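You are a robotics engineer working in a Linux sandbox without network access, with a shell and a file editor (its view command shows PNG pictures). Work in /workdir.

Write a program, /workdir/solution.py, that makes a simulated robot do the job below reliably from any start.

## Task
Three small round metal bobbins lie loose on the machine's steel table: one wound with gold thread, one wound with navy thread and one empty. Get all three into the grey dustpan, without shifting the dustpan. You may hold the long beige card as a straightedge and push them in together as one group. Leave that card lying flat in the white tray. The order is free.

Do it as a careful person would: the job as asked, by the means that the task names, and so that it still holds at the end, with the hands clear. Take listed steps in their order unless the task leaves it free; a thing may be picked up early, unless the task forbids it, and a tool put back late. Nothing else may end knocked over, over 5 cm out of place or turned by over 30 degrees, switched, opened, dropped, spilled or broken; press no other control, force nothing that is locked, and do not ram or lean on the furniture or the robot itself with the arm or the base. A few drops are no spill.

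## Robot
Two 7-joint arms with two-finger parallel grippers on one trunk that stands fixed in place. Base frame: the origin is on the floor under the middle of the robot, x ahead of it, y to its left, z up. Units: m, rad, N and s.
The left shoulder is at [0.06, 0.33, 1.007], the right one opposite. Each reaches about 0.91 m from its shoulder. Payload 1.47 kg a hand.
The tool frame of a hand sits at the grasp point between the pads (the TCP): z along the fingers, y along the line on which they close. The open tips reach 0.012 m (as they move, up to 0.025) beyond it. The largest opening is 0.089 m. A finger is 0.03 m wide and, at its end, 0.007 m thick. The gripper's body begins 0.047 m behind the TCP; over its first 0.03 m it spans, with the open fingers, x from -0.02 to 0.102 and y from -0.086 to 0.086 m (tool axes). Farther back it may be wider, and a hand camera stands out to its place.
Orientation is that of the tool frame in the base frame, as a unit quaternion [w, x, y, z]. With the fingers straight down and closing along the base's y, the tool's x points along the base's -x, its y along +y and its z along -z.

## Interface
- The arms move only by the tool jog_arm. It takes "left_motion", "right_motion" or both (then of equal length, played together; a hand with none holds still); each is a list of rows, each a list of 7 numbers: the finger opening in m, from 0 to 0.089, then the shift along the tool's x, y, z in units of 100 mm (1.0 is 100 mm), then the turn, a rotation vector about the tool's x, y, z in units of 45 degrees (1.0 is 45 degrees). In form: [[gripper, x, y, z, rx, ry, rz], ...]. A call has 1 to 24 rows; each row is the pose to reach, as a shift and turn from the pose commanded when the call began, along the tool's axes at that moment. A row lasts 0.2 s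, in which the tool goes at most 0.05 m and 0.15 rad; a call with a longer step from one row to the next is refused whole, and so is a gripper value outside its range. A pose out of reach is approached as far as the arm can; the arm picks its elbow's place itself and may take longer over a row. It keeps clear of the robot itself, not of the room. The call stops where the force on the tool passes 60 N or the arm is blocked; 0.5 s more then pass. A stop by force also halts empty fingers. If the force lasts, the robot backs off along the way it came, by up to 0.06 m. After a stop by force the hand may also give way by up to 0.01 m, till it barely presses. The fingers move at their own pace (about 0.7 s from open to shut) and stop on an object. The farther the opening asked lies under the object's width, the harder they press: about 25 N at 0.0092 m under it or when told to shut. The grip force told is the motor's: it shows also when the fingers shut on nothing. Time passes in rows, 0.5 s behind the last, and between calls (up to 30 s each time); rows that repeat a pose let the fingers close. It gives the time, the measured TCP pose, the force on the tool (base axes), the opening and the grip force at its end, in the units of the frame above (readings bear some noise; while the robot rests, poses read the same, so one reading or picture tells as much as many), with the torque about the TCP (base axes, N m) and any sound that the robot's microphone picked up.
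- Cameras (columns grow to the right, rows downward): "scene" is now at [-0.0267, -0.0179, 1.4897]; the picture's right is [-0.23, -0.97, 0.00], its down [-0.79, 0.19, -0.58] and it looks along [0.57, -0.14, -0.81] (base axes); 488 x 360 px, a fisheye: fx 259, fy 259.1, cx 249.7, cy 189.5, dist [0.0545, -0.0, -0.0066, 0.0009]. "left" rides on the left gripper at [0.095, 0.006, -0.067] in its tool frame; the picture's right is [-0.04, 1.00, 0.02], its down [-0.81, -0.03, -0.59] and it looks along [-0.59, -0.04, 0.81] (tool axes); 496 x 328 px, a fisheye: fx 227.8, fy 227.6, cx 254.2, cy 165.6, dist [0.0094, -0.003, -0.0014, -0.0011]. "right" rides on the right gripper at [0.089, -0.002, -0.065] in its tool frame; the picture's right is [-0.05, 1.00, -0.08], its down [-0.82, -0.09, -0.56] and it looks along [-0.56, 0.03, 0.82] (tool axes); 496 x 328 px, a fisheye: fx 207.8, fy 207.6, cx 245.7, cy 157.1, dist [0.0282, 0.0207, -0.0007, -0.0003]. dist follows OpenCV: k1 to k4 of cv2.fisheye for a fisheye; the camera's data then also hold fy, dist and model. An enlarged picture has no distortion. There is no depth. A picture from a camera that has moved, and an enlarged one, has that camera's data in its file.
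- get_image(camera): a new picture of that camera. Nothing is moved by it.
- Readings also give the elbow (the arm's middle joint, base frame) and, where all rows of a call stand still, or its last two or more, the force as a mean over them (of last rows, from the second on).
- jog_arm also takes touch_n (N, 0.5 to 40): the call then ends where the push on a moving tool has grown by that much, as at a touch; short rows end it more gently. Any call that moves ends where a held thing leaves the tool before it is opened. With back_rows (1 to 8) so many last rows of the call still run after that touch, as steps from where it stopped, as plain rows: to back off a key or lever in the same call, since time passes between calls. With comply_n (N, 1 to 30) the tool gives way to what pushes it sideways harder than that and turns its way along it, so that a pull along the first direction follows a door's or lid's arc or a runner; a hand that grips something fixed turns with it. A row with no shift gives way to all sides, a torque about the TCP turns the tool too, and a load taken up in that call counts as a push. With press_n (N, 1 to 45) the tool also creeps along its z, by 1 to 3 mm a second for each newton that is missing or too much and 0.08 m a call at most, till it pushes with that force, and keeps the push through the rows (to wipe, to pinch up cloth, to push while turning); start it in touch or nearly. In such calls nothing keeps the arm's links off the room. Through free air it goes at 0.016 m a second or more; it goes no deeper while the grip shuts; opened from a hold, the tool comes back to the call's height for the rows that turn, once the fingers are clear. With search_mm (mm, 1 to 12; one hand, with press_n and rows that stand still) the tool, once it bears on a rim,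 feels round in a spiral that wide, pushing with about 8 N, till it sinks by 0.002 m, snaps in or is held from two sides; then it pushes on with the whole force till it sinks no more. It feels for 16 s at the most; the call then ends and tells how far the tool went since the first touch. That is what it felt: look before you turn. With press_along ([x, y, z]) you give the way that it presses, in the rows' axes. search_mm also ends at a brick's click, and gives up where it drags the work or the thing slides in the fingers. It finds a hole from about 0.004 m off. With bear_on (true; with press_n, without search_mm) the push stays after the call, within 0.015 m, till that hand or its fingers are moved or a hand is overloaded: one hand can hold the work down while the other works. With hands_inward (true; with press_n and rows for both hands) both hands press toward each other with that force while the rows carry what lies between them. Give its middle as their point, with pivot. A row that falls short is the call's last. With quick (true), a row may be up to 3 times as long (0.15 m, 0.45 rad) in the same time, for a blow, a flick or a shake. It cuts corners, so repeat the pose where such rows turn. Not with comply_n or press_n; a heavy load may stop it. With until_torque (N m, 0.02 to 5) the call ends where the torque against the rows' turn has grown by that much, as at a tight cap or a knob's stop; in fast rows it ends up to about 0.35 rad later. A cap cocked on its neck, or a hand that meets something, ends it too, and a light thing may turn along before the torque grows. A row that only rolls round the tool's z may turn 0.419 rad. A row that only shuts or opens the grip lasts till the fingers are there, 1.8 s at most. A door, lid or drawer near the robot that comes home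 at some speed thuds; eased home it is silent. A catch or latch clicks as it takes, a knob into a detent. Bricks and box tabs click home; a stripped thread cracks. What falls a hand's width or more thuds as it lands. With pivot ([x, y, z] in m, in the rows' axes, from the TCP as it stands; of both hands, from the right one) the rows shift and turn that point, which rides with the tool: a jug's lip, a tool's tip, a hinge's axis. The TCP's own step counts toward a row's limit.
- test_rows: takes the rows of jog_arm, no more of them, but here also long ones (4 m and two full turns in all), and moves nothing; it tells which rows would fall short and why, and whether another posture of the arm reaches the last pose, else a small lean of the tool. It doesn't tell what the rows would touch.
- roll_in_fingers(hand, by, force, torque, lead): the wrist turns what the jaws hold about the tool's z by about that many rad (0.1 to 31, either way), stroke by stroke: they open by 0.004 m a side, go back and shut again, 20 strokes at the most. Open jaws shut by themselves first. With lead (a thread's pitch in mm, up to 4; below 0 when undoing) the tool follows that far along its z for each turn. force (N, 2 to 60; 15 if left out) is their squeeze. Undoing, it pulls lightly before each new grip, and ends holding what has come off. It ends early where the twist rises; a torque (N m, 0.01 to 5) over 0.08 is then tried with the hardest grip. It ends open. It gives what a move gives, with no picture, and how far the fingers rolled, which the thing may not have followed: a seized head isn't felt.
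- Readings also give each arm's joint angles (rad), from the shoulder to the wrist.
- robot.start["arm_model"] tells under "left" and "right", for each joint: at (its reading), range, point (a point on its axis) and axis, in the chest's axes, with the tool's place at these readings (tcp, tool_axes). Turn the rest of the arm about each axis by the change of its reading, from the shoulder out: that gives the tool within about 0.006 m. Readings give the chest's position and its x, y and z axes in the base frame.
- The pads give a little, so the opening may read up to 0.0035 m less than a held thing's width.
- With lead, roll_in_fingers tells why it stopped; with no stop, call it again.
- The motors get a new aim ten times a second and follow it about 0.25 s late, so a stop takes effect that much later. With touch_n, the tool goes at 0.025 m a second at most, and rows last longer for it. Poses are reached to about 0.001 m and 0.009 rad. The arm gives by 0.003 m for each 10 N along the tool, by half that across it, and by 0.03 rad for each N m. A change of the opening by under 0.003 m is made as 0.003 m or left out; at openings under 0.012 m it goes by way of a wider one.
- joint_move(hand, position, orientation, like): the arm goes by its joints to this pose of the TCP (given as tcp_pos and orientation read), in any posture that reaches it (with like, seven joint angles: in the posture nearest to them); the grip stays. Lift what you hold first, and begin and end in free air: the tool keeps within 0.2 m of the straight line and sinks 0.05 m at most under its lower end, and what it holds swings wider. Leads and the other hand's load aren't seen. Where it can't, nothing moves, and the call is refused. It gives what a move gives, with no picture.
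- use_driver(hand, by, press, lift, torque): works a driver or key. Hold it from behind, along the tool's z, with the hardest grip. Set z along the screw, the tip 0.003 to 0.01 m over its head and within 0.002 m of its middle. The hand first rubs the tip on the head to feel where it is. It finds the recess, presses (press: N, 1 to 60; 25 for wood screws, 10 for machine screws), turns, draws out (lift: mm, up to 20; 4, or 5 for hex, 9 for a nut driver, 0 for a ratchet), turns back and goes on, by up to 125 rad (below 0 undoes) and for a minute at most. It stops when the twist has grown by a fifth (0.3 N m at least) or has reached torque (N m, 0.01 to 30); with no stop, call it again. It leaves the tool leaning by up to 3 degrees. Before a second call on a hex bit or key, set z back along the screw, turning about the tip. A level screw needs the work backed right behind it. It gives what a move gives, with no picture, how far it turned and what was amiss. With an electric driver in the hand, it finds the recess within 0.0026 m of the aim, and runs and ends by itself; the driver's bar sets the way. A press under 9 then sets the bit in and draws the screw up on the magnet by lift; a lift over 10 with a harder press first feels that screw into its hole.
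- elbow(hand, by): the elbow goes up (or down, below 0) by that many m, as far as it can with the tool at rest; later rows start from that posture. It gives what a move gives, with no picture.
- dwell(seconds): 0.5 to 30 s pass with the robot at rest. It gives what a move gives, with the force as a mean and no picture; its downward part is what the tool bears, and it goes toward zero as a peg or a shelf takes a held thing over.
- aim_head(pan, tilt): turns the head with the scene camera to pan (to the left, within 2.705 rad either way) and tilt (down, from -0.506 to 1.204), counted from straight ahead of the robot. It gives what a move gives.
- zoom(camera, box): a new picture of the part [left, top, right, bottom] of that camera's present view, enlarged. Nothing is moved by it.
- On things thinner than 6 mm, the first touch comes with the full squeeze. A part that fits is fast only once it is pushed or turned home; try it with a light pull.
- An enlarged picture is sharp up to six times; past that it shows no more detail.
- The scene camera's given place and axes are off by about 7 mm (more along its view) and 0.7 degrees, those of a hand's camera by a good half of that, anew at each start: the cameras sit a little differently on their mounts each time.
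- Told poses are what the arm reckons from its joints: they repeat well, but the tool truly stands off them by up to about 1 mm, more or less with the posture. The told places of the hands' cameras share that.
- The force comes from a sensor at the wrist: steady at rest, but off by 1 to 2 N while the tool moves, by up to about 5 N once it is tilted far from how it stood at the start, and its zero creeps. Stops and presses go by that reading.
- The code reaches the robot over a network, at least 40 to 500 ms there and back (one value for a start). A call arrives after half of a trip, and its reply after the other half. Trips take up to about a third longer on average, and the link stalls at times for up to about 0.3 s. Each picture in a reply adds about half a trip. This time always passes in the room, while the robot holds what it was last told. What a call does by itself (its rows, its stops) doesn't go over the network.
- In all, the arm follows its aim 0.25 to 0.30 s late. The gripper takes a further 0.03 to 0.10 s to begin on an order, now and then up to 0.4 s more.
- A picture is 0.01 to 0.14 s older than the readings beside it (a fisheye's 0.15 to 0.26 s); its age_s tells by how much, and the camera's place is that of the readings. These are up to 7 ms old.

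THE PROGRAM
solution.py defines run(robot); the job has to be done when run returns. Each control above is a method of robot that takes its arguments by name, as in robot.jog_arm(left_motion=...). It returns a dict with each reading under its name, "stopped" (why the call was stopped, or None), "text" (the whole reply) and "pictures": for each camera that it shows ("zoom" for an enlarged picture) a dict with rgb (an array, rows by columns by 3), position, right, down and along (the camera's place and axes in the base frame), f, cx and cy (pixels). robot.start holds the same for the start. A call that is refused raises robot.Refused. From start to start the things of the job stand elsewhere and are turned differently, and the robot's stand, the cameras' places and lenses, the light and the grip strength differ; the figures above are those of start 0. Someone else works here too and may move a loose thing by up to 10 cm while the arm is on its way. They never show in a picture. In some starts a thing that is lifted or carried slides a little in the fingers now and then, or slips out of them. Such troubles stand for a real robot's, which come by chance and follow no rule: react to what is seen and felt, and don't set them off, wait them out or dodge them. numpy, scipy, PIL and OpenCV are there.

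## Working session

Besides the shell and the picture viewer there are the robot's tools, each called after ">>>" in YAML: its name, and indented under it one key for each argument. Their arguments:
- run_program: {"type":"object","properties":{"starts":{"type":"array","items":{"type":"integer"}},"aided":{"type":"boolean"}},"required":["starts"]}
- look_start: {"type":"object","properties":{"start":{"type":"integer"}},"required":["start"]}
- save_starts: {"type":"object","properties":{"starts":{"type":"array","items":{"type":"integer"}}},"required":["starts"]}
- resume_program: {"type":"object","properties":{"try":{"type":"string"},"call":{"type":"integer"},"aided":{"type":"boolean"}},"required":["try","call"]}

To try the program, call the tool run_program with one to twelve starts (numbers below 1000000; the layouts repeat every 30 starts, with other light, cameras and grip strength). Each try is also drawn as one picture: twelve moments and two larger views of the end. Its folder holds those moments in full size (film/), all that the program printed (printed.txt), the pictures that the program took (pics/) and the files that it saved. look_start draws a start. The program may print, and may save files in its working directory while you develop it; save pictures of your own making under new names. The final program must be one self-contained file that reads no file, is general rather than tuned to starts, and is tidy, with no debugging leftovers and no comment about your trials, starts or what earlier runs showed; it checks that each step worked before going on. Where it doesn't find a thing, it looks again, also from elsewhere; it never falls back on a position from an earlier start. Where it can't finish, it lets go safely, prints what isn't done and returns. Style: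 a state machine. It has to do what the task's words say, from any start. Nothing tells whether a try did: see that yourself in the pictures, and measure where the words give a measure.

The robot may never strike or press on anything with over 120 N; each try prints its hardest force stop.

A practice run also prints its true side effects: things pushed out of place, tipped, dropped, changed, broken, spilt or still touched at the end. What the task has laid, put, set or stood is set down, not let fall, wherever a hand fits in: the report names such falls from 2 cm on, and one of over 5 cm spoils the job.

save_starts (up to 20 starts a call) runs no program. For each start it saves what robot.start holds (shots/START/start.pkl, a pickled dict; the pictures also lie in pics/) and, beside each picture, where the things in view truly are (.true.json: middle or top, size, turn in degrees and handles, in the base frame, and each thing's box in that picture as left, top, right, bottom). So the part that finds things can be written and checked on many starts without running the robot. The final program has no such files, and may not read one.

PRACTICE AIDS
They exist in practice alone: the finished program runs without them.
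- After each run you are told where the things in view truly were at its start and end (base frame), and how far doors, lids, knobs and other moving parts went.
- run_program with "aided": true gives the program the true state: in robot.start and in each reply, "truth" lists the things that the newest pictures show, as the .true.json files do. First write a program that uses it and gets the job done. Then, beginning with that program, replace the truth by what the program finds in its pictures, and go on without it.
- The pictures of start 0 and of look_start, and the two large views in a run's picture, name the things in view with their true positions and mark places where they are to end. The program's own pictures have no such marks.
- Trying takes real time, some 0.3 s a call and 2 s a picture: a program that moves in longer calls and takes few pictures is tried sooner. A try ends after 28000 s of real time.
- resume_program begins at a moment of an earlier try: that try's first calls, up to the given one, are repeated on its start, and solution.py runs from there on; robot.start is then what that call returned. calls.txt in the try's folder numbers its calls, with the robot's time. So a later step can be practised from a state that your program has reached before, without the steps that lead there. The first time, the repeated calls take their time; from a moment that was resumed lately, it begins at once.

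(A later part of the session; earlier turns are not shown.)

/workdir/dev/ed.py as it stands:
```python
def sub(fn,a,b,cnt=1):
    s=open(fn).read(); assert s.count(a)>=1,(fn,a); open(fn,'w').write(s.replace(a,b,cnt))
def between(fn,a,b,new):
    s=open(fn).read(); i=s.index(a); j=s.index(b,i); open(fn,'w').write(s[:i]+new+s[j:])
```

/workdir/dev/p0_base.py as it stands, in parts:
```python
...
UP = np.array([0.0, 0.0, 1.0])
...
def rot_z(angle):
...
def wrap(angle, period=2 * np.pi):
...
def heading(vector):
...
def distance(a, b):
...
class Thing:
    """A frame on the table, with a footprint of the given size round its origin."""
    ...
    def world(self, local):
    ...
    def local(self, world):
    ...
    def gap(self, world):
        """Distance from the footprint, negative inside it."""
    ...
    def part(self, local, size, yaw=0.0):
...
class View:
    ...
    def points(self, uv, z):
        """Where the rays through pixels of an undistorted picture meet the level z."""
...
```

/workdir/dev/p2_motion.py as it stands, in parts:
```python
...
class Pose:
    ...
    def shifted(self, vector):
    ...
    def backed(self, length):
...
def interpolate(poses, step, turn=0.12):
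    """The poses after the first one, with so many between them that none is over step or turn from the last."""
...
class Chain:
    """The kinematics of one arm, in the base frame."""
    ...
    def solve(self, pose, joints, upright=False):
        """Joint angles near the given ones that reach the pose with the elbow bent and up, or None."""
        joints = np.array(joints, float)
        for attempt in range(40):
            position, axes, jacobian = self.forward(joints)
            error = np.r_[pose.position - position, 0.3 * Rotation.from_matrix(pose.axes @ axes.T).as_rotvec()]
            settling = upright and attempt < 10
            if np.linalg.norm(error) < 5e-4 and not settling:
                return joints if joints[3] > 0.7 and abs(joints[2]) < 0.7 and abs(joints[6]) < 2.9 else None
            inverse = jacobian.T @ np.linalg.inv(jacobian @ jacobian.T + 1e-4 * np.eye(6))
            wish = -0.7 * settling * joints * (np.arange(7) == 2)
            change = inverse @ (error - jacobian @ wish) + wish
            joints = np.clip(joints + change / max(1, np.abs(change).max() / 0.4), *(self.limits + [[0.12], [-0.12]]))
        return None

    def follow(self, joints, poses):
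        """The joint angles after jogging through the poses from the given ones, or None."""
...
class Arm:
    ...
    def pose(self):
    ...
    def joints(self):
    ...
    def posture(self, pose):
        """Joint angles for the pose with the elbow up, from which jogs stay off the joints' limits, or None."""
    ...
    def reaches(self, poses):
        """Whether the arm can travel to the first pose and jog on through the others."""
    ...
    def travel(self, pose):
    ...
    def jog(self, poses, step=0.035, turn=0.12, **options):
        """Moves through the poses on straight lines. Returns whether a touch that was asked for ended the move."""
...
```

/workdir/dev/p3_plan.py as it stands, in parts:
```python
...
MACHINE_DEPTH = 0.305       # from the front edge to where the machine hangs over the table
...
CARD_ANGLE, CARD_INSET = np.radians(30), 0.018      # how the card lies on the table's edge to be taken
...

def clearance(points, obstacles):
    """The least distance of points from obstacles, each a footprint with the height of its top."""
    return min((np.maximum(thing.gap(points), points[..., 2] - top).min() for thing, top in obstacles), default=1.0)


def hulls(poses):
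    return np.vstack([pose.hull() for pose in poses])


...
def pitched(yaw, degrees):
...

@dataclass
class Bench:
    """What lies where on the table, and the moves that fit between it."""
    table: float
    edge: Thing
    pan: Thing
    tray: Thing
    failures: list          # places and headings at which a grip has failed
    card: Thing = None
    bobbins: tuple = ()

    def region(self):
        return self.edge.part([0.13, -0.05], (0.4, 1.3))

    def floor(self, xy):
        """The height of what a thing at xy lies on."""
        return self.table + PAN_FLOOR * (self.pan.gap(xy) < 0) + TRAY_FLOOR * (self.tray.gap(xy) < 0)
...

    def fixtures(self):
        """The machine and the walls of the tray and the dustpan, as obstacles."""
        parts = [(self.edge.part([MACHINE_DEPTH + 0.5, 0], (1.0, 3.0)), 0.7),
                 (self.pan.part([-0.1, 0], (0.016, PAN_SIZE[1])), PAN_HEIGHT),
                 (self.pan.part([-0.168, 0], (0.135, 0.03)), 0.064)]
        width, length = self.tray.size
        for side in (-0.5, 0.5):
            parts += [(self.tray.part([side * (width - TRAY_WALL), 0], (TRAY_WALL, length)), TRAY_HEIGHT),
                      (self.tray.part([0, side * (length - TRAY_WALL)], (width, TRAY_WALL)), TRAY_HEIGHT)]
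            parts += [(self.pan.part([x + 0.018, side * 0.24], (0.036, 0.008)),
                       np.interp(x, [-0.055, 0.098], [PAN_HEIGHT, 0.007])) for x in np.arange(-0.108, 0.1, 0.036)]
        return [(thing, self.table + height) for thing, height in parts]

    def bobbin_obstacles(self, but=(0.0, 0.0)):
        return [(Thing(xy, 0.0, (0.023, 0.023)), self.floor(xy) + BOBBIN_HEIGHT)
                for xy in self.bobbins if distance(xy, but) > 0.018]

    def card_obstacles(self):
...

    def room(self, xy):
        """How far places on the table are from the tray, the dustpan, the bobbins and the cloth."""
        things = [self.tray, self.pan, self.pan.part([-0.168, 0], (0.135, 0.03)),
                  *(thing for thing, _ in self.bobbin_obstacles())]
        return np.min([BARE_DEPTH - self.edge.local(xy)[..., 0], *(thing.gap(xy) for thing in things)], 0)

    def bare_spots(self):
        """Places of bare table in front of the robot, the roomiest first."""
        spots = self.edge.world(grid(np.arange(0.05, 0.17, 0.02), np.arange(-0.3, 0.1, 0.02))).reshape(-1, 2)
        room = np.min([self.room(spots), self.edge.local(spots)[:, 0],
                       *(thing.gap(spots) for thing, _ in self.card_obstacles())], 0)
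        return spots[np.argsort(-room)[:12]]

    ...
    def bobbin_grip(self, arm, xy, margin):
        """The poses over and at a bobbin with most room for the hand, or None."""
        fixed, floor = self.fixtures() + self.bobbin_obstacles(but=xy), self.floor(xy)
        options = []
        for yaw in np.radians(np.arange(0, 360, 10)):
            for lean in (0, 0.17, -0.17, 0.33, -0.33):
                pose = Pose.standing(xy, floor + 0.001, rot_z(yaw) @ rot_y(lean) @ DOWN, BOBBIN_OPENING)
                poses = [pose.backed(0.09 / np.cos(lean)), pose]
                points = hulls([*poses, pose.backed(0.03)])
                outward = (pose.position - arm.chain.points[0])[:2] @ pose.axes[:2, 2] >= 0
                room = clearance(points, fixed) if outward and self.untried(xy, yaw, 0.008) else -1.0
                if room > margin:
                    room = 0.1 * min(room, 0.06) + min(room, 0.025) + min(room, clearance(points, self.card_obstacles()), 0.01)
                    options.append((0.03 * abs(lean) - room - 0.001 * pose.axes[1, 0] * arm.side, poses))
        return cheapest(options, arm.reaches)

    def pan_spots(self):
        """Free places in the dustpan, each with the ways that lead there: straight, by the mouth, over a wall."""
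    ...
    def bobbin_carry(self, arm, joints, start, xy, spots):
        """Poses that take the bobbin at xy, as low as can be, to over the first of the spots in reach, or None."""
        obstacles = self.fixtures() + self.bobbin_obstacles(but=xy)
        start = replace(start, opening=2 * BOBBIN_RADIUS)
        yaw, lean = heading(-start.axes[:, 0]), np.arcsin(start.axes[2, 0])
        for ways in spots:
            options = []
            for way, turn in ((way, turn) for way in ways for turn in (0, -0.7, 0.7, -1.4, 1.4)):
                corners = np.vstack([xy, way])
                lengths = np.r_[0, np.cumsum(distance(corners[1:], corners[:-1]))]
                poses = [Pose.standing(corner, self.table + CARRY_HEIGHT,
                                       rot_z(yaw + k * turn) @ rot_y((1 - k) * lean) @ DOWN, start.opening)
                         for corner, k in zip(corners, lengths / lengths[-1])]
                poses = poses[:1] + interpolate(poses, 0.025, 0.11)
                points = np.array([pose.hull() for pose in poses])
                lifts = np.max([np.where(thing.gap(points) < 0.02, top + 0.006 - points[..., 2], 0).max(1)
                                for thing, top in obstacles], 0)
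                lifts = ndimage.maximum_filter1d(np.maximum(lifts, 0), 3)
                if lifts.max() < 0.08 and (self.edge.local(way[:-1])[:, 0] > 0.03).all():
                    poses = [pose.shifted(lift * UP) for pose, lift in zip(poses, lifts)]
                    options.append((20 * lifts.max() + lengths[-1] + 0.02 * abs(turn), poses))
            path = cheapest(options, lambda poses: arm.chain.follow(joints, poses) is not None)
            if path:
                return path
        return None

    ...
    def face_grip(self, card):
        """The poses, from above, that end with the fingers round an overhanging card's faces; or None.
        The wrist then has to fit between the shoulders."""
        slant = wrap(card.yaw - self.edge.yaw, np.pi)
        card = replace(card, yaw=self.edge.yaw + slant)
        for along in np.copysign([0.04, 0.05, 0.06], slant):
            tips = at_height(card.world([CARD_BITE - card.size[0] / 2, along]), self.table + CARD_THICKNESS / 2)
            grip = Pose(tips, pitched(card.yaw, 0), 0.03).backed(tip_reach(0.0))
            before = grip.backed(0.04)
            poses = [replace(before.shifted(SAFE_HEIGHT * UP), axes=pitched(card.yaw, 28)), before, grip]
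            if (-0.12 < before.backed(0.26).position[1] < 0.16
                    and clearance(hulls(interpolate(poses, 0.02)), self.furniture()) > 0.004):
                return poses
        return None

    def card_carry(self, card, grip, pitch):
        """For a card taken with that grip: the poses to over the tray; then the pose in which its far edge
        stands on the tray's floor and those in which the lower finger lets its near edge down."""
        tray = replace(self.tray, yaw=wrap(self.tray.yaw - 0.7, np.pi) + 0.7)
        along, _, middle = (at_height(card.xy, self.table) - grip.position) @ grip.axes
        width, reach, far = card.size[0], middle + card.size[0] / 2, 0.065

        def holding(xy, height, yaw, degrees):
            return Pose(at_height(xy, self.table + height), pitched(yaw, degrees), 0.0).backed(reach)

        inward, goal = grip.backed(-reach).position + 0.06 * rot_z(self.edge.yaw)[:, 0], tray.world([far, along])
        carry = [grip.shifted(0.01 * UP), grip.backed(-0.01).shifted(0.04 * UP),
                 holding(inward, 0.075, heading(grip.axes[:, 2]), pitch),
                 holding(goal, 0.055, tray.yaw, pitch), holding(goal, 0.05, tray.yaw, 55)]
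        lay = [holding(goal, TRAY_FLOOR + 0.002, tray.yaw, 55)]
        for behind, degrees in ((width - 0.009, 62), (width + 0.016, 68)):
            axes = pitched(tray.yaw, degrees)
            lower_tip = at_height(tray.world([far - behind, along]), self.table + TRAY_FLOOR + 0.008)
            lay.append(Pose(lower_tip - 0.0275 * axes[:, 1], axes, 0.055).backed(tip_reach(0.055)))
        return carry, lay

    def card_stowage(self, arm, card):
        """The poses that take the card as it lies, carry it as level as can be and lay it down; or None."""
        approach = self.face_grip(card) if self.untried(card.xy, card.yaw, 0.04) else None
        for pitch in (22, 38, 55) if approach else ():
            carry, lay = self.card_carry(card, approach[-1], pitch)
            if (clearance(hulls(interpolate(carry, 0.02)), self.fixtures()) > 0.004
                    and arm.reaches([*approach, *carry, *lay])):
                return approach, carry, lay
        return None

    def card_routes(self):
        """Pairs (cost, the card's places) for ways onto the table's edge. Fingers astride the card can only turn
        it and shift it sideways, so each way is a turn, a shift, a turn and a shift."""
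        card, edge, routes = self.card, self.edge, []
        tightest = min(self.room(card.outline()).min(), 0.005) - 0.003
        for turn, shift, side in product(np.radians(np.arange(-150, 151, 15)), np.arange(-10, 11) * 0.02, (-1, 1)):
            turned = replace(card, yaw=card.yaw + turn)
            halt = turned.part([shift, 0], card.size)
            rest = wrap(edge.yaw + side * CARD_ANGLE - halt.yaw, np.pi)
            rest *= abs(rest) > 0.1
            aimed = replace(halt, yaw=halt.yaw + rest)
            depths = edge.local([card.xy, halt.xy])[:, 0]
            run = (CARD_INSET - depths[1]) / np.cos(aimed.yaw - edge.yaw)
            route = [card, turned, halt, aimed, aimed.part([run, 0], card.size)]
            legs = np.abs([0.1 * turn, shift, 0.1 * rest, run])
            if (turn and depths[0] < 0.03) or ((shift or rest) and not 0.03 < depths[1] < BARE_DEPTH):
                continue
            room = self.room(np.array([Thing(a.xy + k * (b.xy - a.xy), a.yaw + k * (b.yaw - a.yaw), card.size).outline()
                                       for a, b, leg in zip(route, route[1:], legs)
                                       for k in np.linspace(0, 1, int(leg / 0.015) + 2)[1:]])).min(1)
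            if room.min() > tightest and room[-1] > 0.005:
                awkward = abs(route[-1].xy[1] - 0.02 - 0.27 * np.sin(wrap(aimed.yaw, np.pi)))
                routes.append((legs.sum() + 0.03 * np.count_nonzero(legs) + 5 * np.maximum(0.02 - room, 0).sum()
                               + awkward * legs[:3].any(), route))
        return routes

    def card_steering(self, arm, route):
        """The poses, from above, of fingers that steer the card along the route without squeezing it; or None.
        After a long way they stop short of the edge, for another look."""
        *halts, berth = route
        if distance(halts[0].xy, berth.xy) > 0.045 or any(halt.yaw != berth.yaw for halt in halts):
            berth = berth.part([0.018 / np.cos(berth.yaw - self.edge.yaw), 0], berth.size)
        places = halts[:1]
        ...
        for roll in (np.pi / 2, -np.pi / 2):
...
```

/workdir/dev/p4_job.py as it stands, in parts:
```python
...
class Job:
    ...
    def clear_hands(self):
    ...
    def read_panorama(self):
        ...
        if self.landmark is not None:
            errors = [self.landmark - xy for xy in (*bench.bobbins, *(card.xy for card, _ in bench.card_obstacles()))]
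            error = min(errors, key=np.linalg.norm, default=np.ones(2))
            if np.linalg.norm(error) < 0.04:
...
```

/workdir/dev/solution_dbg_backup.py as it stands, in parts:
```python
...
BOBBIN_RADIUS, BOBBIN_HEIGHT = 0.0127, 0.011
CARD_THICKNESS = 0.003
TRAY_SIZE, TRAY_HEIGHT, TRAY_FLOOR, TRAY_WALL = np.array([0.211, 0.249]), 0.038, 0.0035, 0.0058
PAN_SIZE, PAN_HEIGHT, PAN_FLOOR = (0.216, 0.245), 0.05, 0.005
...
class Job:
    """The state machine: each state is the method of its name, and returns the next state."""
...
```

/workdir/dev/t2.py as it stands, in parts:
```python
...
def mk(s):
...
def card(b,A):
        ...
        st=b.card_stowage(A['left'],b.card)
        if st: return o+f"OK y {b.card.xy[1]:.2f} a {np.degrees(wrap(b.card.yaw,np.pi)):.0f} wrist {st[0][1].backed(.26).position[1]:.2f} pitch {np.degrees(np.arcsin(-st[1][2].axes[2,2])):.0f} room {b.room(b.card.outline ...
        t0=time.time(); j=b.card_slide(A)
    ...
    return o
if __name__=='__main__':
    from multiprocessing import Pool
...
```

```bash
cd /workdir/dev && cat > t4.py <<'E'
from t2 import *
import p2_motion, inspect, textwrap
src=textwrap.dedent(inspect.getsource(Chain.solve)).replace('joints[3] > 0.7 and abs(joints[2]) < 0.7 and abs(joints[6]) < 2.9','True')
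exec(src); Chain.solve=solve
def trace(a,poses):
    j=a.posture(poses[0]); print('   ',j)
    for p in poses[1:]:
        j=a.chain.follow(j,[p]) if j is not None else None
        print('   ',j,p.position)
if __name__=='__main__':
  for s in map(int,sys.argv[1:]):
    b,L,R=mk(s); b.bobbins=()
    rs=sorted([(c,r) for c,r in b.card_routes() if b.face_grip(r[-1])],key=lambda p:p[0])
    print(s,len(rs),b.card,b.tray,b.edge)
    if not rs: continue
    r=rs[0][1]; print(r[-1],'steer',b.card_steering(L,r) is not None)
    ap=b.face_grip(r[-1]); c,l=b.card_carry(r[-1],ap[-1],55); print(clearance(hulls(interpolate(c,0.02)),b.fixtures()))
    trace(L,ap+c+l)
E
OMP_NUM_THREADS=1 python3 t4.py 31 35 39 40 44
```

```text
31 116 Thing(xy=array([0.442, 0.107]), yaw=np.float64(0.01745329251994332), size=array([0.065, 0.198])) Thing(xy=array([0.488, 0.38 ]), yaw=np.float64(-0.01745329251994332), size=array([0.21 , 0.248])) Thing(xy=array([0.406, 0.013]), yaw=0.03498571882852606, size=(0.0, 0.0))
Thing(xy=array([0.421, 0.094]), yaw=np.float64(0.5410520681182421), size=array([0.065, 0.198])) steer True
0.05542402819847629
    [ 1.324 -0.305  0.005  2.392 -1.003  1.565  0.59 ]
    [ 1.353  0.279  0.085  2.424 -1.209  1.759  1.171] [0.333 0.088 0.927]
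    [ 1.294  0.246  0.033  2.475 -1.303  1.697  1.168] [0.367 0.109 0.927]
    [ 1.294  0.214  0.033  2.482 -1.304  1.704  1.144] [0.367 0.109 0.938]
    [ 1.281  0.113  0.022  2.507 -1.334  1.708  1.066] [0.376 0.114 0.968]
    [ 1.151 -0.312 -0.353  2.195 -0.762  1.201  0.05 ] [0.453 0.127 1.059]
    [ 0.992 -0.949 -1.013  2.419 -1.051  0.859 -1.078] [0.513 0.42  1.039]
    [ 0.991 -0.947 -1.024  2.428 -1.061  0.847 -1.073] [0.513 0.42  1.034]
    [ 0.992 -0.916 -1.133  2.498 -1.166  0.729 -1.02 ] [0.513 0.42  0.99 ]
    [ 1.07  -0.871 -1.179  2.445 -1.079  0.815 -1.064] [0.512 0.42  0.969]
    [ 1.054 -0.883 -1.129  2.434 -0.983  0.948 -1.114] [0.49  0.42  0.967]
35 30 Thing(xy=array([0.522, 0.195]), yaw=np.float64(-1.413716694115407), size=array([0.061, 0.2  ])) Thing(xy=array([0.538, 0.414]), yaw=np.float64(0.12217304763960302), size=array([0.207, 0.245])) Thing(xy=array([ 0.459, -0.   ]), yaw=0.12927500404814343, size=(0.0, 0.0))
Thing(xy=array([0.461, 0.122]), yaw=np.float64(-2.4887188739433515), size=array([0.061, 0.2  ])) steer True
0.05162972245307205
    [ 1.18  -0.231  0.001  2.346 -1.023  1.524  0.597]
    [ 1.226  0.34   0.065  2.361 -1.243  1.744  1.162] [0.376 0.107 0.919]
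    [ 1.167  0.311  0.015  2.408 -1.331  1.682  1.162] [0.408 0.131 0.919]
    [ 1.168  0.28   0.015  2.415 -1.333  1.688  1.139] [0.408 0.131 0.929]
    [ 1.155  0.184  0.003  2.441 -1.361  1.69   1.067] [0.416 0.138 0.96 ]
    [ 0.988 -0.223 -0.32   2.153 -0.736  1.148  0.048] [0.49  0.157 1.048]
    [ 0.959 -0.59  -1.129  2.312 -0.854  0.6   -1.115] [0.559 0.457 1.028]
    [ 0.961 -0.584 -1.14   2.32  -0.86   0.584 -1.111] [0.559 0.457 1.023]
    [ 1.005 -0.505 -1.265  2.384 -0.91   0.429 -1.07 ] [0.559 0.457 0.978]
    [ 1.138 -0.494 -1.358  2.317 -0.804  0.556 -1.146] [0.56  0.457 0.961]
    [ 1.106 -0.533 -1.291  2.305 -0.748  0.714 -1.185] [0.539 0.454 0.959]
39 117 Thing(xy=array([0.478, 0.069]), yaw=np.float64(-0.4886921905584123), size=array([0.062, 0.2  ])) Thing(xy=array([0.508, 0.344]), yaw=np.float64(-0.06981317007977328), size=array([0.214, 0.252])) Thing(xy=array([ 0.386, -0.001]), yaw=0.014998875151850886, size=(0.0, 0.0))
Thing(xy=array([0.403, 0.084]), yaw=np.float64(0.5385976507501498), size=array([0.062, 0.2  ])) steer True
0.055703298889423006
    [ 1.382 -0.279  0.006  2.378 -0.974  1.599  0.626]
    [ 1.416  0.31   0.075  2.395 -1.162  1.777  1.182] [0.316 0.079 0.922]
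    [ 1.358  0.274  0.024  2.453 -1.251  1.715  1.181] [0.35  0.099 0.922]
    [ 1.359  0.242  0.025  2.46  -1.253  1.723  1.157] [0.35  0.099 0.932]
    [ 1.347  0.141  0.014  2.488 -1.283  1.732  1.082] [0.359 0.104 0.963]
    [ 1.205 -0.326 -0.349  2.222 -0.767  1.225  0.106] [0.435 0.115 1.052]
    [ 1.103 -0.86  -1.065  2.388 -1.047  0.79  -1.047] [0.537 0.382 1.032]
    [ 1.103 -0.857 -1.076  2.397 -1.057  0.776 -1.042] [0.537 0.382 1.027]
    [ 1.116 -0.813 -1.189  2.46  -1.158  0.65  -0.982] [0.537 0.382 0.982]
    [ 1.208 -0.78  -1.241  2.4   -1.056  0.749 -1.042] [0.537 0.382 0.964]
    [ 1.189 -0.799 -1.188  2.39  -0.963  0.887 -1.095] [0.516 0.384 0.962]
40 3 Thing(xy=array([ 0.552, -0.165]), yaw=np.float64(1.4660765716752366), size=array([0.068, 0.196])) Thing(xy=array([0.611, 0.234]), yaw=np.float64(-0.06981317007977328), size=array([0.214, 0.253])) Thing(xy=array([ 0.463, -0.006]), yaw=-0.08479617452320279, size=(0.0, 0.0))
Thing(xy=array([ 0.479, -0.029]), yaw=np.float64(2.5331977034682915), size=array([0.068, 0.196])) steer False
0.05527590049332576
    [ 0.784 -0.386 -0.056  2.511 -2.065  0.136  0.537]
    [ 1.127  0.056 -0.143  2.805 -2.751  1.307  1.472] [ 0.39  -0.016  0.913]
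    [ 1.1    0.146 -0.166  2.675 -2.797  1.258  1.486] [ 0.423 -0.039  0.913]
    [ 1.099  0.107 -0.17   2.678 -2.799  1.227  1.47 ] [ 0.423 -0.039  0.923]
    [ 1.089  0.023 -0.182  2.647 -2.809  1.12   1.426] [ 0.431 -0.044  0.954]
    None [ 0.509 -0.062  1.048]
    None [0.631 0.193 1.028]
    None [0.631 0.193 1.023]
    None [0.631 0.193 0.978]
    None [0.629 0.193 0.955]
    None [0.607 0.194 0.953]
44 20 Thing(xy=array([0.548, 0.006]), yaw=np.float64(1.43116998663535), size=array([0.06 , 0.196])) Thing(xy=array([0.506, 0.346]), yaw=np.float64(0.03490658503988664), size=array([0.216, 0.255])) Thing(xy=array([ 0.462, -0.003]), yaw=0.07237337306876533, size=(0.0, 0.0))
Thing(xy=array([0.476, 0.062]), yaw=np.float64(2.69036725106026), size=array([0.06 , 0.196])) steer True
0.046700000000000005
    [ 0.761 -0.621 -0.072  2.709 -1.671  0.243  0.186]
    [ 1.015 -0.1    0.004  2.938 -2.553  1.316  1.404] [0.381 0.041 0.925]
    [ 0.97  -0.003 -0.04   2.819 -2.64   1.284  1.417] [0.417 0.024 0.925]
    [ 0.967 -0.047 -0.043  2.823 -2.641  1.248  1.397] [0.417 0.024 0.935]
    [ 0.95  -0.141 -0.06   2.791 -2.652  1.133  1.339] [0.426 0.019 0.966]
    None [0.502 0.016 1.053]
    None [0.535 0.287 1.033]
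    None [0.535 0.287 1.028]
    None [0.535 0.287 0.984]
    None [0.537 0.287 0.967]
    None [0.515 0.286 0.965]
```

```bash
cd /workdir/dev && python3 - <<'E'
from ed import *
sub('p2_motion.py','joints[3] > 0.7 and abs(joints[2]) < 0.7 and abs(joints[6]) < 2.9','joints[3] > 0.7 and np.abs(joints[4::2]).max() < 2.92')
sub('p2_motion.py','with the elbow bent and up, or None','with the elbow bent and the wrist off its stops, or None')
sub('p3_plan.py','axes=pitched(card.yaw, 28)','axes=pitched(card.yaw, 12)')
sub('p3_plan.py','''                 holding(inward, 0.075, heading(grip.axes[:, 2]), pitch),
''','''                 holding(inward, 0.075, heading(grip.axes[:, 2]), 12),
                 holding((2 * inward[:2] + goal) / 3, 0.07, max(tray.yaw / 2, 0.35), pitch),
''')
sub('t4.py','joints[3] > 0.7 and abs(joints[2]) < 0.7 and abs(joints[6]) < 2.9','joints[3] > 0.7 and np.abs(joints[4::2]).max() < 2.92')
sub('t4.py','ap[-1],55','ap[-1],22')
E
sed -i 's/Pool(4)/Pool(2)/' t2.py; export OMP_NUM_THREADS=1; python3 t4.py 31 40 44;  timeout 500 python3 t2.py c
```

```text
31 116 Thing(xy=array([0.442, 0.107]), yaw=np.float64(0.01745329251994332), size=array([0.065, 0.198])) Thing(xy=array([0.488, 0.38 ]), yaw=np.float64(-0.01745329251994332), size=array([0.21 , 0.248])) Thing(xy=array([0.406, 0.013]), yaw=0.03498571882852606, size=(0.0, 0.0))
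Thing(xy=array([0.421, 0.094]), yaw=np.float64(0.5410520681182421), size=array([0.065, 0.198])) steer True
0.024989128858545318
    [ 1.416 -0.172  0.004  2.422 -1.158  1.73   0.755]
    [ 1.425  0.277  0.012  2.426 -1.2    1.743  1.165] [0.333 0.088 0.927]
    [ 1.366  0.246 -0.041  2.476 -1.295  1.681  1.165] [0.367 0.109 0.927]
    [ 1.367  0.214 -0.041  2.483 -1.297  1.69   1.141] [0.367 0.109 0.938]
    [ 1.355  0.113 -0.054  2.508 -1.33   1.7    1.065] [0.376 0.114 0.968]
    [ 1.26  -0.093 -0.144  2.439 -1.371  1.495  0.777] [0.429 0.112 1.016]
    [ 1.099 -0.64  -0.362  2.771 -1.63   1.143  0.48 ] [0.448 0.215 1.023]
    [ 0.749 -1.009 -1.233  2.676 -2.437  0.246 -0.059] [0.488 0.42  1.008]
    [-0.483 -0.049  0.135  1.924 -2.814 -0.713  1.019] [0.513 0.42  1.034]
    [-0.483 -0.029  0.12   2.037 -2.745 -0.593  0.922] [0.513 0.42  0.99 ]
    [-0.453  0.074  0.158  1.941 -2.924 -0.672  1.115] [0.512 0.42  0.969]
    None [0.49  0.42  0.967]
40 3 Thing(xy=array([ 0.552, -0.165]), yaw=np.float64(1.4660765716752366), size=array([0.068, 0.196])) Thing(xy=array([0.611, 0.234]), yaw=np.float64(-0.06981317007977328), size=array([0.214, 0.253])) Thing(xy=array([ 0.463, -0.006]), yaw=-0.08479617452320279, size=(0.0, 0.0))
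Thing(xy=array([ 0.479, -0.029]), yaw=np.float64(2.5331977034682915), size=array([0.068, 0.196])) steer False
0.0233856759115203
    [ 0.894 -0.419 -0.031  2.636 -2.588  0.498  1.115]
    [ 0.975  0.055  0.006  2.805 -2.754  1.31   1.465] [ 0.39  -0.016  0.913]
    [ 0.949  0.143 -0.02   2.676 -2.804  1.265  1.468] [ 0.423 -0.039  0.913]
    [ 0.948  0.106 -0.021  2.679 -2.803  1.232  1.457] [ 0.423 -0.039  0.923]
    [ 0.938  0.023 -0.031  2.647 -2.809  1.122  1.423] [ 0.431 -0.044  0.954]
    [ 0.863 -0.057 -0.108  2.376 -2.864  0.555  1.358] [ 0.484 -0.045  1.002]
    [ 0.963  0.208  0.023  2.006 -1.388  1.165  0.559] [ 0.522 -0.018  1.01 ]
    [ 0.612 -0.053 -0.36   2.293 -2.578  0.334  1.084] [0.605 0.194 0.995]
    None [0.631 0.193 1.023]
    None [0.631 0.193 0.978]
    None [0.629 0.193 0.955]
    None [0.607 0.194 0.953]
44 20 Thing(xy=array([0.548, 0.006]), yaw=np.float64(1.43116998663535), size=array([0.06 , 0.196])) Thing(xy=array([0.506, 0.346]), yaw=np.float64(0.03490658503988664), size=array([0.216, 0.255])) Thing(xy=array([ 0.462, -0.003]), yaw=0.07237337306876533, size=(0.0, 0.0))
Thing(xy=array([0.476, 0.062]), yaw=np.float64(2.69036725106026), size=array([0.06 , 0.196])) steer True
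0.020388823164193104
    [ 0.869 -0.635 -0.047  2.781 -2.299  0.517  0.852]
    [ 0.998 -0.1    0.021  2.938 -2.552  1.315  1.405] [0.381 0.041 0.925]
    [ 0.953 -0.003 -0.023  2.819 -2.64   1.284  1.417] [0.417 0.024 0.925]
    [ 0.95  -0.047 -0.026  2.823 -2.64   1.248  1.397] [0.417 0.024 0.935]
    [ 0.933 -0.141 -0.043  2.79  -2.652  1.132  1.341] [0.426 0.019 0.966]
    [ 0.838 -0.242 -0.158  2.541 -2.694  0.571  1.198] [0.478 0.028 1.013]
    [ 0.849 -0.094  0.058  2.341 -1.439  1.092  0.583] [0.491 0.075 1.019]
    [ 0.584 -0.512 -0.516  2.673 -2.463  0.382  0.758] [0.512 0.286 1.004]
    None [0.535 0.287 1.028]
    None [0.535 0.287 0.984]
    None [0.537 0.287 0.967]
    None [0.515 0.286 0.965]
30 l3 0.7s l2 0.8s l2 0.8s l2 0.8s l2 0.8s LOOP
31 l2 0.8s l1 0.8s OK y 0.09 a 34 wrist -0.06 pitch 12 room 0.064
32 l2 0.7s l1 0.7s OK y 0.05 a 35 wrist -0.11 pitch 12 room 0.030
33 l4 0.5s l1 0.5s OK y -0.08 a -34 wrist 0.08 pitch 12 room 0.015
34 l2 0.8s l1 0.8s OK y 0.07 a 27 wrist -0.05 pitch 12 room 0.052
35 l4 0.7s l1 0.7s OK y 0.12 a 41 wrist -0.07 pitch 12 room 0.071
36 l4 1.0s l1 0.9s OK y -0.11 a -31 wrist 0.03 pitch 12 room 0.127
37 l2 0.8s l1 0.8s OK y 0.04 a 34 wrist -0.12 pitch 12 room 0.066
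38 l2 1.0s l1 0.8s OK y -0.01 a -31 wrist 0.13 pitch 12 room 0.041
39 l3 0.9s l1 0.8s OK y 0.08 a 34 wrist -0.07 pitch 12 room 0.047
40 r3 0.7s l1 0.7s OK y -0.03 a -31 wrist 0.11 pitch 12 room 0.043
41 l2 0.7s l1 0.8s OK y 0.08 a 38 wrist -0.09 pitch 12 room 0.044
42 l4 0.6s l1 0.5s OK y -0.05 a -25 wrist 0.06 pitch 12 room 0.050
43 l2 0.7s l1 0.7s OK y 0.07 a 36 wrist -0.10 pitch 12 room 0.040
44 l3 0.6s l1 0.8s OK y 0.06 a -22 wrist 0.15 pitch 12 room 0.052
46 l2 0.9s l1 0.8s OK y 0.04 a -24 wrist 0.14 pitch 12 room 0.020
47 l4 0.9s l1 0.7s OK y 0.01 a -22 wrist 0.10 pitch 12 room 0.028
48 l2 0.8s l1 0.6s l1 0.6s OK y -0.04 a -32 wrist 0.10 pitch 12 room 0.018
49 l2 0.8s l1 0.7s l3 0.1s l1 0.7s OK y 0.07 a -20 wrist 0.15 pitch 12 room 0.035
50 l2 0.8s l1 0.7s OK y 0.03 a 29 wrist -0.09 pitch 12 room 0.046
51 l4 0.7s l1 0.6s OK y 0.02 a -26 wrist 0.13 pitch 12 room 0.021
53 l2 0.7s l1 0.6s OK y 0.06 a 35 wrist -0.10 pitch 12 room 0.035
54 l3 0.7s l1 0.7s OK y -0.02 a -29 wrist 0.11 pitch 12 room 0.011
57 l2 0.9s l1 0.8s OK y 0.01 a 29 wrist -0.12 pitch 12 room 0.080
```

```bash
cd /workdir/dev && cat > x1.py <<'E'

def run(robot):
    np.set_printoptions(precision=2)
    job=Job(robot); job.clear_hands(); arm=job.left
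    for ex,y,ang,txy,tyaw in ((0.405,0.09,30,(0.488,0.38),0),(0.46,-0.03,-33,(0.611,0.234),-0.07),(0.46,0.04,-25,(0.506,0.346),0.03),(0.42,-0.11,-31,(0.527,0.217),-0.14)):
        b=Bench(1.02,Thing(np.array([ex,0.])),Thing(np.array([0.55,-0.45]),1.57,PAN_SIZE),Thing(np.array(txy),tyaw,TRAY_SIZE),[])
        card=b.edge.part([CARD_INSET,y],np.array([0.064,0.2]),np.radians(ang))
        for pitch in (22,55):
            ap=b.face_grip(card); c,l=b.card_carry(card,ap[-1],pitch)
            arm.travel(ap[0]); print('CASE',y,ang,pitch,arm.reaches(ap+c+l))
            arm.jog(ap[1:]+c[:2])
            for p in c[2:]+l:
                t=arm.reading['time_s']; n=len(interpolate([arm.pose,p],0.02,0.1))
                try: arm.jog([p],step=0.02,turn=0.1); m=''
                except Setback as e: m=arm.reading['text'][-250:].replace('\n',' ')
                print('  ',arm.joints,round(arm.reading['time_s']-t-0.2*n,1),m)
            arm.jog([arm.pose.shifted(0.08*UP)])
E
python3 build.py debug x1.py
```

```text
1385 lines
```

>>> run_program:
  starts: [40]
  aided: true

```text
start 40: the program ran to its end; ended at 174 s after 82 calls; force stops 0; side effects: none; picture: runs/017_start40/film.png
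truly, at the start (base frame, m): full gold bobbin middle [0.522, 0.076, 0.918], turned 93.0 degrees; dustpan top [0.571, -0.35, 0.918], turned 82.0 degrees; empty bobbin middle [0.667, -0.066, 0.918], turned -125.0 degrees; full navy bobbin middle [0.605, -0.042, 0.918], turned -172.0 degrees; fly pattern middle [0.552, -0.165, 0.914], turned -96.0 degrees; issue tray top [0.611, 0.234, 0.916], turned -4.0 degrees; issue tray middle [0.611, 0.234, 0.932], turned -4.0 degrees; dustpan middle [0.565, -0.387, 0.944], turned 82.0 degrees
truly, at the end (base frame, m): full gold bobbin middle [0.522, 0.076, 0.918], turned 93.0 degrees; dustpan top [0.571, -0.35, 0.918], turned 82.0 degrees; empty bobbin middle [0.667, -0.066, 0.918], turned -125.0 degrees; full navy bobbin middle [0.605, -0.042, 0.918], turned -172.0 degrees; fly pattern middle [0.552, -0.165, 0.914], turned -96.0 degrees; issue tray top [0.611, 0.234, 0.916], turned -4.0 degrees; issue tray middle [0.611, 0.234, 0.932], turned -4.0 degrees; back panel middle [0.858, 0.128, 0.917], turned 86.0 degrees; back panel middle [0.86, 0.128, 0.914], turned 85.0 degrees
-1.04  1.2  -1.05] 0.9 
   [ 1.15 -1.1  -0.95  2.31 -1.12  1.12 -1.01] 0.8 
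   [ 1.19 -1.04 -0.99  2.26 -1.05  1.19 -1.03] 0.9 
   [ 1.2  -1.04 -0.96  2.23 -0.97  1.31 -1.07] 0.9 
CASE -0.03 -33 22 True
   [ 0.95 -0.21 -0.23  2.23 -2.57  0.3   1.  ] 0.9 
   [ 0.94  0.08  0.05  1.89 -1.29  1.22  0.31] 0.8 
   [ 0.59 -0.2  -0.4   2.2  -2.04  0.17  0.45] 0.9 
   [ 0.86 -0.07 -0.58  1.89 -0.22  0.72 -1.25] 0.9 
   [ 0.84 -0.04 -0.57  1.99 -0.25  0.6  -1.22] 1.1 
   [ 0.83  0.03 -0.58  1.92 -0.11  0.71 -1.32] 0.9 
   [ 0.83  0.02 -0.57  1.88 -0.08  0.87 -1.34] 0.9 
CASE -0.03 -33 55 True
   [ 0.96 -0.2  -0.23  2.23 -2.57  0.3   1.  ] 0.9 
   [ 0.87  0.17 -0.09  1.49 -0.56  1.25 -0.32] 0.8 
   [ 0.6  -0.06 -0.33  1.87 -0.21  0.73 -1.25] 0.9 
   [ 0.6  -0.06 -0.33  1.89 -0.2   0.72 -1.25] 0.8 
   [ 0.59 -0.04 -0.33  2.   -0.21  0.59 -1.24] 0.9 
   [ 0.59  0.03 -0.33  1.92 -0.12  0.72 -1.3 ] 0.8 
   [ 0.59  0.02 -0.32  1.89 -0.09  0.87 -1.33] 0.9 
CASE 0.04 -25 22 True
   [ 0.88 -0.35 -0.23  2.38 -2.41  0.36  0.84] 1.1 
   [ 0.81 -0.21  0.09  2.22 -1.31  1.12  0.32] 0.8 
   [ 0.6  -0.75 -0.58  2.62 -1.88  0.31  0.01] 0.9 
   [ 0.93 -0.61 -0.67  2.23 -0.69  0.89 -0.99] 0.9 
   [ 0.92 -0.6  -0.71  2.33 -0.74  0.78 -0.95] 0.9 
   [ 0.98 -0.54 -0.77  2.28 -0.64  0.85 -1.02] 0.8 
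   [ 0.99 -0.56 -0.75  2.25 -0.57  0.99 -1.05] 0.8 
CASE 0.04 -25 55 True
   [ 0.88 -0.35 -0.23  2.37 -2.41  0.35  0.84] 1.0 
   [ 0.83 -0.12 -0.13  1.83 -0.59  1.17 -0.35] 0.9 
   [ 0.79 -0.56 -0.57  2.23 -0.58  0.85 -1.06] 0.9 
   [ 0.79 -0.56 -0.58  2.24 -0.58  0.84 -1.07] 0.9 
   [ 0.76 -0.54 -0.6   2.35 -0.62  0.71 -1.03] 0.8 
   [ 0.82 -0.47 -0.65  2.29 -0.52  0.81 -1.1 ] 0.8 
   [ 0.83 -0.49 -0.64  2.27 -0.47  0.94 -1.13] 1.0 
CASE -0.11 -31 22 True
   [ 1.02 -0.1  -0.09  2.17 -2.15  0.46  0.72] 0.9 
   [ 1.1   0.17  0.06  1.78 -1.24  1.38  0.34] 1.7 
   [ 0.85 -0.56 -0.52  2.51 -1.9   0.36  0.19] 0.8 
   [ 1.19 -0.43 -0.69  2.12 -0.62  0.84 -0.95] 1.1 
   [ 1.18 -0.41 -0.74  2.23 -0.68  0.72 -0.9 ] 0.8 
   [ 1.25 -0.36 -0.81  2.17 -0.54  0.79 -1.01] 1.0 
   [ 1.26 -0.37 -0.8   2.14 -0.47  0.93 -1.04] 0.9 
CASE -0.11 -31 55 True
   [ 1.03 -0.1  -0.1   2.17 -2.16  0.47  0.72] 1.0 
   [ 1.01  0.21 -0.07  1.41 -0.58  1.36 -0.2 ] 0.9 
   [ 0.89 -0.36 -0.46  2.12 -0.45  0.79 -1.07] 0.9 
   [ 0.89 -0.36 -0.46  2.14 -0.45  0.77 -1.08] 0.8 
   [ 0.86 -0.34 -0.47  2.25 -0.47  0.64 -1.04] 1.0 
   [ 0.9  -0.27 -0.51  2.19 -0.37  0.74 -1.12] 0.9 
   [ 0.92 -0.29 -0.51  2.15 -0.3   0.89 -1.17] 0.9
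```

```bash
cd /workdir/dev && python3 - <<'E'
from ed import *
f='p3_plan.py'
sub(f,'''                 holding((2 * inward[:2] + goal) / 3, 0.07, max(tray.yaw / 2, 0.35), pitch),
                 holding(goal, 0.055, tray.yaw, pitch), holding(goal, 0.05, tray.yaw, 55)]''','''                 holding(tray.world([0.03, along]), 0.06, max(tray.yaw, 0.3), pitch),
                 holding(goal, 0.052, tray.yaw, 55)]''')
sub(f,'(22, 38, 55)','(22, 55)')
sub(f,'-0.12 < before.backed(0.26).position[1] < 0.16','-0.145 < before.backed(0.26).position[1] < 0.18')
sub(f,'''                awkward = abs(route[-1].xy[1] - 0.02 - 0.27 * np.sin(wrap(aimed.yaw, np.pi)))
                routes.append((legs.sum() + 0.03 * np.count_nonzero(legs) + 5 * np.maximum(0.02 - room, 0).sum()
                               + awkward * legs[:3].any(), route))''','''                wrist = abs(route[-1].xy[1] - 0.01 - 0.27 * np.sin(wrap(aimed.yaw, np.pi))) * legs[:3].any()
                cramped = np.maximum(0.02 - room, 0).sum() + max(wrist - 0.1, 0)
                routes.append((legs.sum() + 0.03 * np.count_nonzero(legs) + wrist + 5 * cramped, route))''')
sub(f,'''any(halt.yaw != berth.yaw for halt in halts)''','''any(abs(halt.yaw - berth.yaw) > 0.3 for halt in halts)''')
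sub('t2.py','st[1][2].axes','st[1][3].axes')
E
export OMP_NUM_THREADS=1; timeout 500 python3 t2.py c; cat > t5.py <<'E'
from t2 import *
for s in (30,57):
    b,L,R=mk(s); xy=sorted(b.bobbins,key=lambda xy:distance(xy,b.pan.xy))[2]
    b.bobbins=(xy,); 
    for k in range(2): b.bobbins+=(b.pan_spots()[0][0][-1],)
    print(s,xy,b.edge.local(xy),b.edge,b.tray.gap(xy),b.card.gap(xy),b.pan,[ (b.bobbin_grip(a,xy,-0.002) is not None) for a in (R,L)],distance(b.bare_spots(),R.chain.points[0]))
E
python3 t5.py
```

```text
30 l4 0.8s l1 0.8s OK y -0.01 a -25 wrist 0.09 pitch 22 room 0.055
31 l2 0.8s l1 0.9s OK y 0.09 a 34 wrist -0.06 pitch 22 room 0.064
32 l2 0.8s l1 0.9s OK y 0.05 a 35 wrist -0.11 pitch 22 room 0.030
33 l4 0.5s l1 0.5s OK y -0.08 a -34 wrist 0.08 pitch 22 room 0.015
34 l2 0.8s l1 0.8s OK y 0.07 a 27 wrist -0.05 pitch 22 room 0.052
35 l4 0.7s l1 0.8s OK y 0.12 a 41 wrist -0.07 pitch 22 room 0.071
36 l4 1.0s l1 1.0s OK y -0.11 a -31 wrist 0.03 pitch 22 room 0.127
37 l3 1.0s l1 0.9s OK y 0.05 a 34 wrist -0.11 pitch 22 room 0.058
38 l3 1.1s l1 0.9s OK y -0.03 a -31 wrist 0.11 pitch 22 room 0.063
39 l3 1.0s l1 0.8s OK y 0.08 a 34 wrist -0.07 pitch 22 room 0.047
40 r3 0.7s l1 0.8s OK y -0.03 a -31 wrist 0.11 pitch 22 room 0.043
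41 l2 0.8s l1 0.9s OK y 0.08 a 38 wrist -0.09 pitch 55 room 0.044
42 l4 0.6s l1 0.6s OK y -0.05 a -25 wrist 0.06 pitch 22 room 0.050
43 l2 0.8s l1 0.8s OK y 0.07 a 36 wrist -0.10 pitch 22 room 0.040
44 l4 0.6s l1 0.8s OK y 0.07 a 38 wrist -0.10 pitch 22 room 0.046
46 l4 1.1s l1 0.9s OK y 0.01 a -24 wrist 0.11 pitch 22 room 0.051
47 l4 1.0s l1 0.8s OK y -0.02 a -22 wrist 0.07 pitch 22 room 0.056
48 l2 0.8s l2 0.7s OK y -0.04 a -34 wrist 0.11 pitch 22 room 0.018
49 l2 0.9s l1 0.9s OK y 0.05 a 40 wrist -0.14 pitch 55 room 0.060
50 l2 0.9s l1 0.7s OK y 0.03 a 29 wrist -0.09 pitch 22 room 0.046
51 l4 0.8s l1 0.7s OK y -0.00 a -26 wrist 0.11 pitch 22 room 0.041
53 l2 0.8s l1 0.8s OK y 0.06 a 35 wrist -0.10 pitch 22 room 0.035
54 l4 0.8s l1 0.8s OK y -0.04 a -29 wrist 0.09 pitch 22 room 0.035
57 l2 1.0s l1 1.0s OK y 0.01 a 29 wrist -0.12 pitch 22 room 0.080
30 [ 0.704 -0.082] [ 0.293 -0.089] Thing(xy=array([ 0.408, -0.003]), yaw=0.03498571882852606, size=(0.0, 0.0)) 0.23916407863713002 0.187238095165312 Thing(xy=array([ 0.572, -0.268]), yaw=np.float64(1.53588974175501), size=(0.216, 0.245)) [False, False] [0.553 0.561 0.57  0.579 0.589 0.599 0.61  0.621 0.633 0.546 0.527 0.509]
57 [ 0.789 -0.111] [ 0.289 -0.088] Thing(xy=array([0.508, 0.001]), yaw=-0.08479617452320279, size=(0.0, 0.0)) 0.29865623615699294 0.13732189331653563 Thing(xy=array([ 0.554, -0.286]), yaw=np.float64(1.8325957145940461), size=(0.216, 0.245)) [True, False] [0.585 0.595 0.567 0.578 0.602 0.612 0.589 0.557 0.62  0.638 0.629 0.575]
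```

```bash
cd /workdir/dev && python3 - <<'E'
from ed import *
f='p3_plan.py'
between(f,'def clearance','def hulls','''@dataclass
class Block:
    """An obstacle: a footprint between two heights."""
    footprint: Thing
    top: float
    bottom: float = 0.0

    def gap(self, points):
        return np.max([self.footprint.gap(points), points[..., 2] - self.top, self.bottom - points[..., 2]], 0)


def clearance(points, blocks):
    return min((block.gap(points).min() for block in blocks), default=1.0)


''')
between(f,'    def fixtures','    def room','''    def machine(self):
        return Block(self.edge.part([MACHINE_DEPTH + 0.5, 0], (1.0, 3.0)), self.table + 0.7, self.table + 0.095)

    def walls(self):
        """Those of the tray and the dustpan, and the dustpan's handle."""
        parts = [(self.pan.part([-0.1, 0], (0.016, PAN_SIZE[1])), PAN_HEIGHT),
                 (self.pan.part([-0.168, 0], (0.135, 0.03)), 0.064)]
        width, length = self.tray.size
        for side in (-0.5, 0.5):
            parts += [(self.tray.part([side * (width - TRAY_WALL), 0], (TRAY_WALL, length)), TRAY_HEIGHT),
                      (self.tray.part([0, side * (length - TRAY_WALL)], (width, TRAY_WALL)), TRAY_HEIGHT)]
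            parts += [(self.pan.part([x + 0.018, side * 0.24], (0.036, 0.008)),
                       np.interp(x, [-0.055, 0.098], [PAN_HEIGHT, 0.007])) for x in np.arange(-0.108, 0.1, 0.036)]
        return [Block(footprint, self.table + height) for footprint, height in parts]

    def fixtures(self):
        return [self.machine(), *self.walls()]

    def furniture(self):
        return [*self.fixtures(), Block(self.edge.part([0.5, 0], (1.0, 3.0)), self.table)]

    def bobbin_blocks(self, but=(0.0, 0.0)):
        return [Block(Thing(xy, 0.0, (0.023, 0.023)), self.floor(xy) + BOBBIN_HEIGHT)
                for xy in self.bobbins if distance(xy, but) > 0.018]

    def card_blocks(self):
        return [Block(self.card, self.table + CARD_THICKNESS)] if self.card else []

''')
sub(f,'*(thing for thing, _ in self.bobbin_obstacles())','*(block.footprint for block in self.bobbin_blocks())')
sub(f,'*(thing.gap(spots) for thing, _ in self.card_obstacles())','*(block.footprint.gap(spots) for block in self.card_blocks())')
sub(f,'obstacles = self.fixtures() + self.bobbin_obstacles(but=xy)','''blocks, depth = self.walls() + self.bobbin_blocks(but=xy), self.edge.local(xy)[0]
        outset = [xy] + [xy - (depth - 0.21) * rot_z(self.edge.yaw)[:2, 0]] * int(depth > 0.24)''')
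sub(f,'np.vstack([xy, way])','np.vstack([*outset, way])')
sub(f,'((way, turn) for way in ways for turn in (0, -0.7, 0.7, -1.4, 1.4))','product(ways, (0, -0.7, 0.7, -1.4, 1.4))')
sub(f,'''                lifts = np.max([np.where(thing.gap(points) < 0.02, top + 0.006 - points[..., 2], 0).max(1)
                                for thing, top in obstacles], 0)
                lifts = ndimage.maximum_filter1d(np.maximum(lifts, 0), 3)
                if lifts.max() < 0.08 and (self.edge.local(way[:-1])[:, 0] > 0.03).all():''','''                lifts = np.max([(block.footprint.gap(points) < 0.02) * (block.top + 0.006 - points[..., 2])
                                for block in blocks], (0, 2))
                lifts = ndimage.maximum_filter1d(np.maximum(lifts, 0), 3)
                headroom = self.machine().gap(points + lifts[:, None, None] * UP).min()
                if lifts.max() < 0.08 and headroom > 0 and (self.edge.local(way[:-1])[:, 0] > 0.03).all():''')
sub(f,'(20 * lifts.max() + lengths[-1] + 0.02 * abs(turn), poses)','(20 * (lifts.max() - min(headroom, 0.02)) + lengths[-1] + 0.02 * abs(turn), poses)')
sub(f,'(0, 0.17, -0.17, 0.33, -0.33)','(0, 0.17, -0.17, 0.33, -0.33, 0.45, -0.45)')
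sub(f,'_obstacles','_blocks',-1)
sub('p4_job.py','''            errors = [self.landmark - xy for xy in (*bench.bobbins, *(card.xy for card, _ in bench.card_obstacles()))]
            error = min(errors, key''','''            places = [block.footprint.xy for block in bench.bobbin_blocks() + bench.card_blocks()]
            error = min((self.landmark - xy for xy in places), key''')
E
export OMP_NUM_THREADS=1; timeout 500 python3 t2.py b
```

```text
multiprocessing.pool.RemoteTraceback: 
"""
Traceback (most recent call last):
  File "/workdir/dev/t2.py", line 33, in one
    if 'b' in sys.argv[1]: o+=bob(b,A)
                              ~~~^^^^^
  File "/workdir/dev/t2.py", line 18, in bob
    o+=f"[{a.hand[0]} l{np.degrees(np.arcsin(g[1].axes[2,0])):.0f} c{clearance(hulls(g),b.fixtures()+b.bobbin_obstacles(xy))*1000:.0f} h{round((max(p.tip_height() for p in c)-b.table)*1000)} v{len(b.viewpoints(a,at_height(xy,b.table+.011),.11))}] "
                                                                                                     ^^^^^^^^^^^^^^^^^^
AttributeError: 'Bench' object has no attribute 'bobbin_obstacles'
"""

The above exception was the direct cause of the following exception:

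Traceback (most recent call last):
  File "/workdir/dev/t2.py", line 38, in <module>
    for o in Pool(2).imap(one,[int(a) for a in sys.argv[2:]] or list(EDGE)): print(o,flush=True)
             ~~~~~~~~~~~~^^^^^^^^^^^^^^^^^^^^^^^^^^^^^^^^^^^^^^^^^^^^^^^^^^
AttributeError: 'Bench' object has no attribute 'bobbin_obstacles'
```

```bash
cd /workdir/dev && sed -i 's/_obstacles/_blocks/' t2.py; export OMP_NUM_THREADS=1; timeout 500 python3 t2.py b
```

```text
30 [r l0 c42 h16 v7] [r l0 c55 h16 v7] [r l-26 c22 h16 v1] 
31 [r l0 c55 h16 v7] [r l-10 c46 h16 v7] [r l0 c73 h16 v7] 
32 [r l0 c31 h16 v7] [r l0 c45 h16 v7] [r l0 c57 h16 v7] 
33 [r l0 c50 h16 v7] [r l0 c45 h16 v7] [r l0 c25 h16 v7] 
34 [r l-10 c22 h70 v7] [r l-19 c10 h70 v7] [r l-19 c23 h70 v7] 
35 [r l0 c55 h16 v7] [r l-10 c37 h16 v7] [r l-19 c64 h16 v7] 
36 [r l0 c26 h20 v7] [r l-19 c22 h16 v7] [r l0 c41 h22 v7] 
37 [r l0 c50 h16 v7] [r l0 c62 h16 v7] [r l-19 c23 h16 v7] 
38 [r l0 c55 h16 v7] [r l0 c55 h16 v7] [r l0 c32 h16 v7] 
39 [r l0 c40 h16 v7] [r l-10 c33 h16 v7] [r l-10 c28 h16 v7] 
40 [r l-10 c41 h16 v7] [r l0 c86 h16 v7] [r l0 c19 h16 v7] 
41 [r l0 c59 h16 v7] [r l-10 c59 h16 v7] [r l-10 c41 h16 v7] 
42 [r l0 c11 h17 v7] [r l0 c52 h16 v7] [r l-10 c55 h22 v7] 
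43 [r l0 c30 h16 v7] [r l0 c59 h16 v7] [r l0 c95 h16 v7] 
44 [r l-10 c43 h16 v7] [r l-10 c67 h16 v7] [r l-19 c13 h34 v7] 
46 [r l0 c34 h56 v7] [r l0 c62 h70 v7] [r l-19 c18 h70 v7] 
47 [r l0 c41 h16 v7] [r l0 c72 h16 v7] [r l0 c62 h16 v7] 
48 [r l0 c55 h16 v7] [r l0 c25 h16 v7] [r l0 c45 h16 v7] 
49 [r l0 c23 h16 v7] [r l0 c32 h16 v7] [r l-10 c62 h16 v7] 
50 [r l0 c24 h17 v7] [r l0 c44 h16 v7] [r l10 c56 h16 v7] 
51 [r l-19 c40 h16 v3] [r l-10 c29 h16 v7] [r l0 c19 h44 v7] 
53 [r l-10 c34 h16 v7] [r l-19 c42 h16 v3] [r l-26 c13 h31 v7] 
54 [r l0 c46 h16 v7] [r l0 c38 h16 v7] [r l0 c45 h16 v7] 
57 [r l-10 c22 h39 v7] [r l-10 c41 h29 v7] [r l-19 c15 h38 v1] 
```

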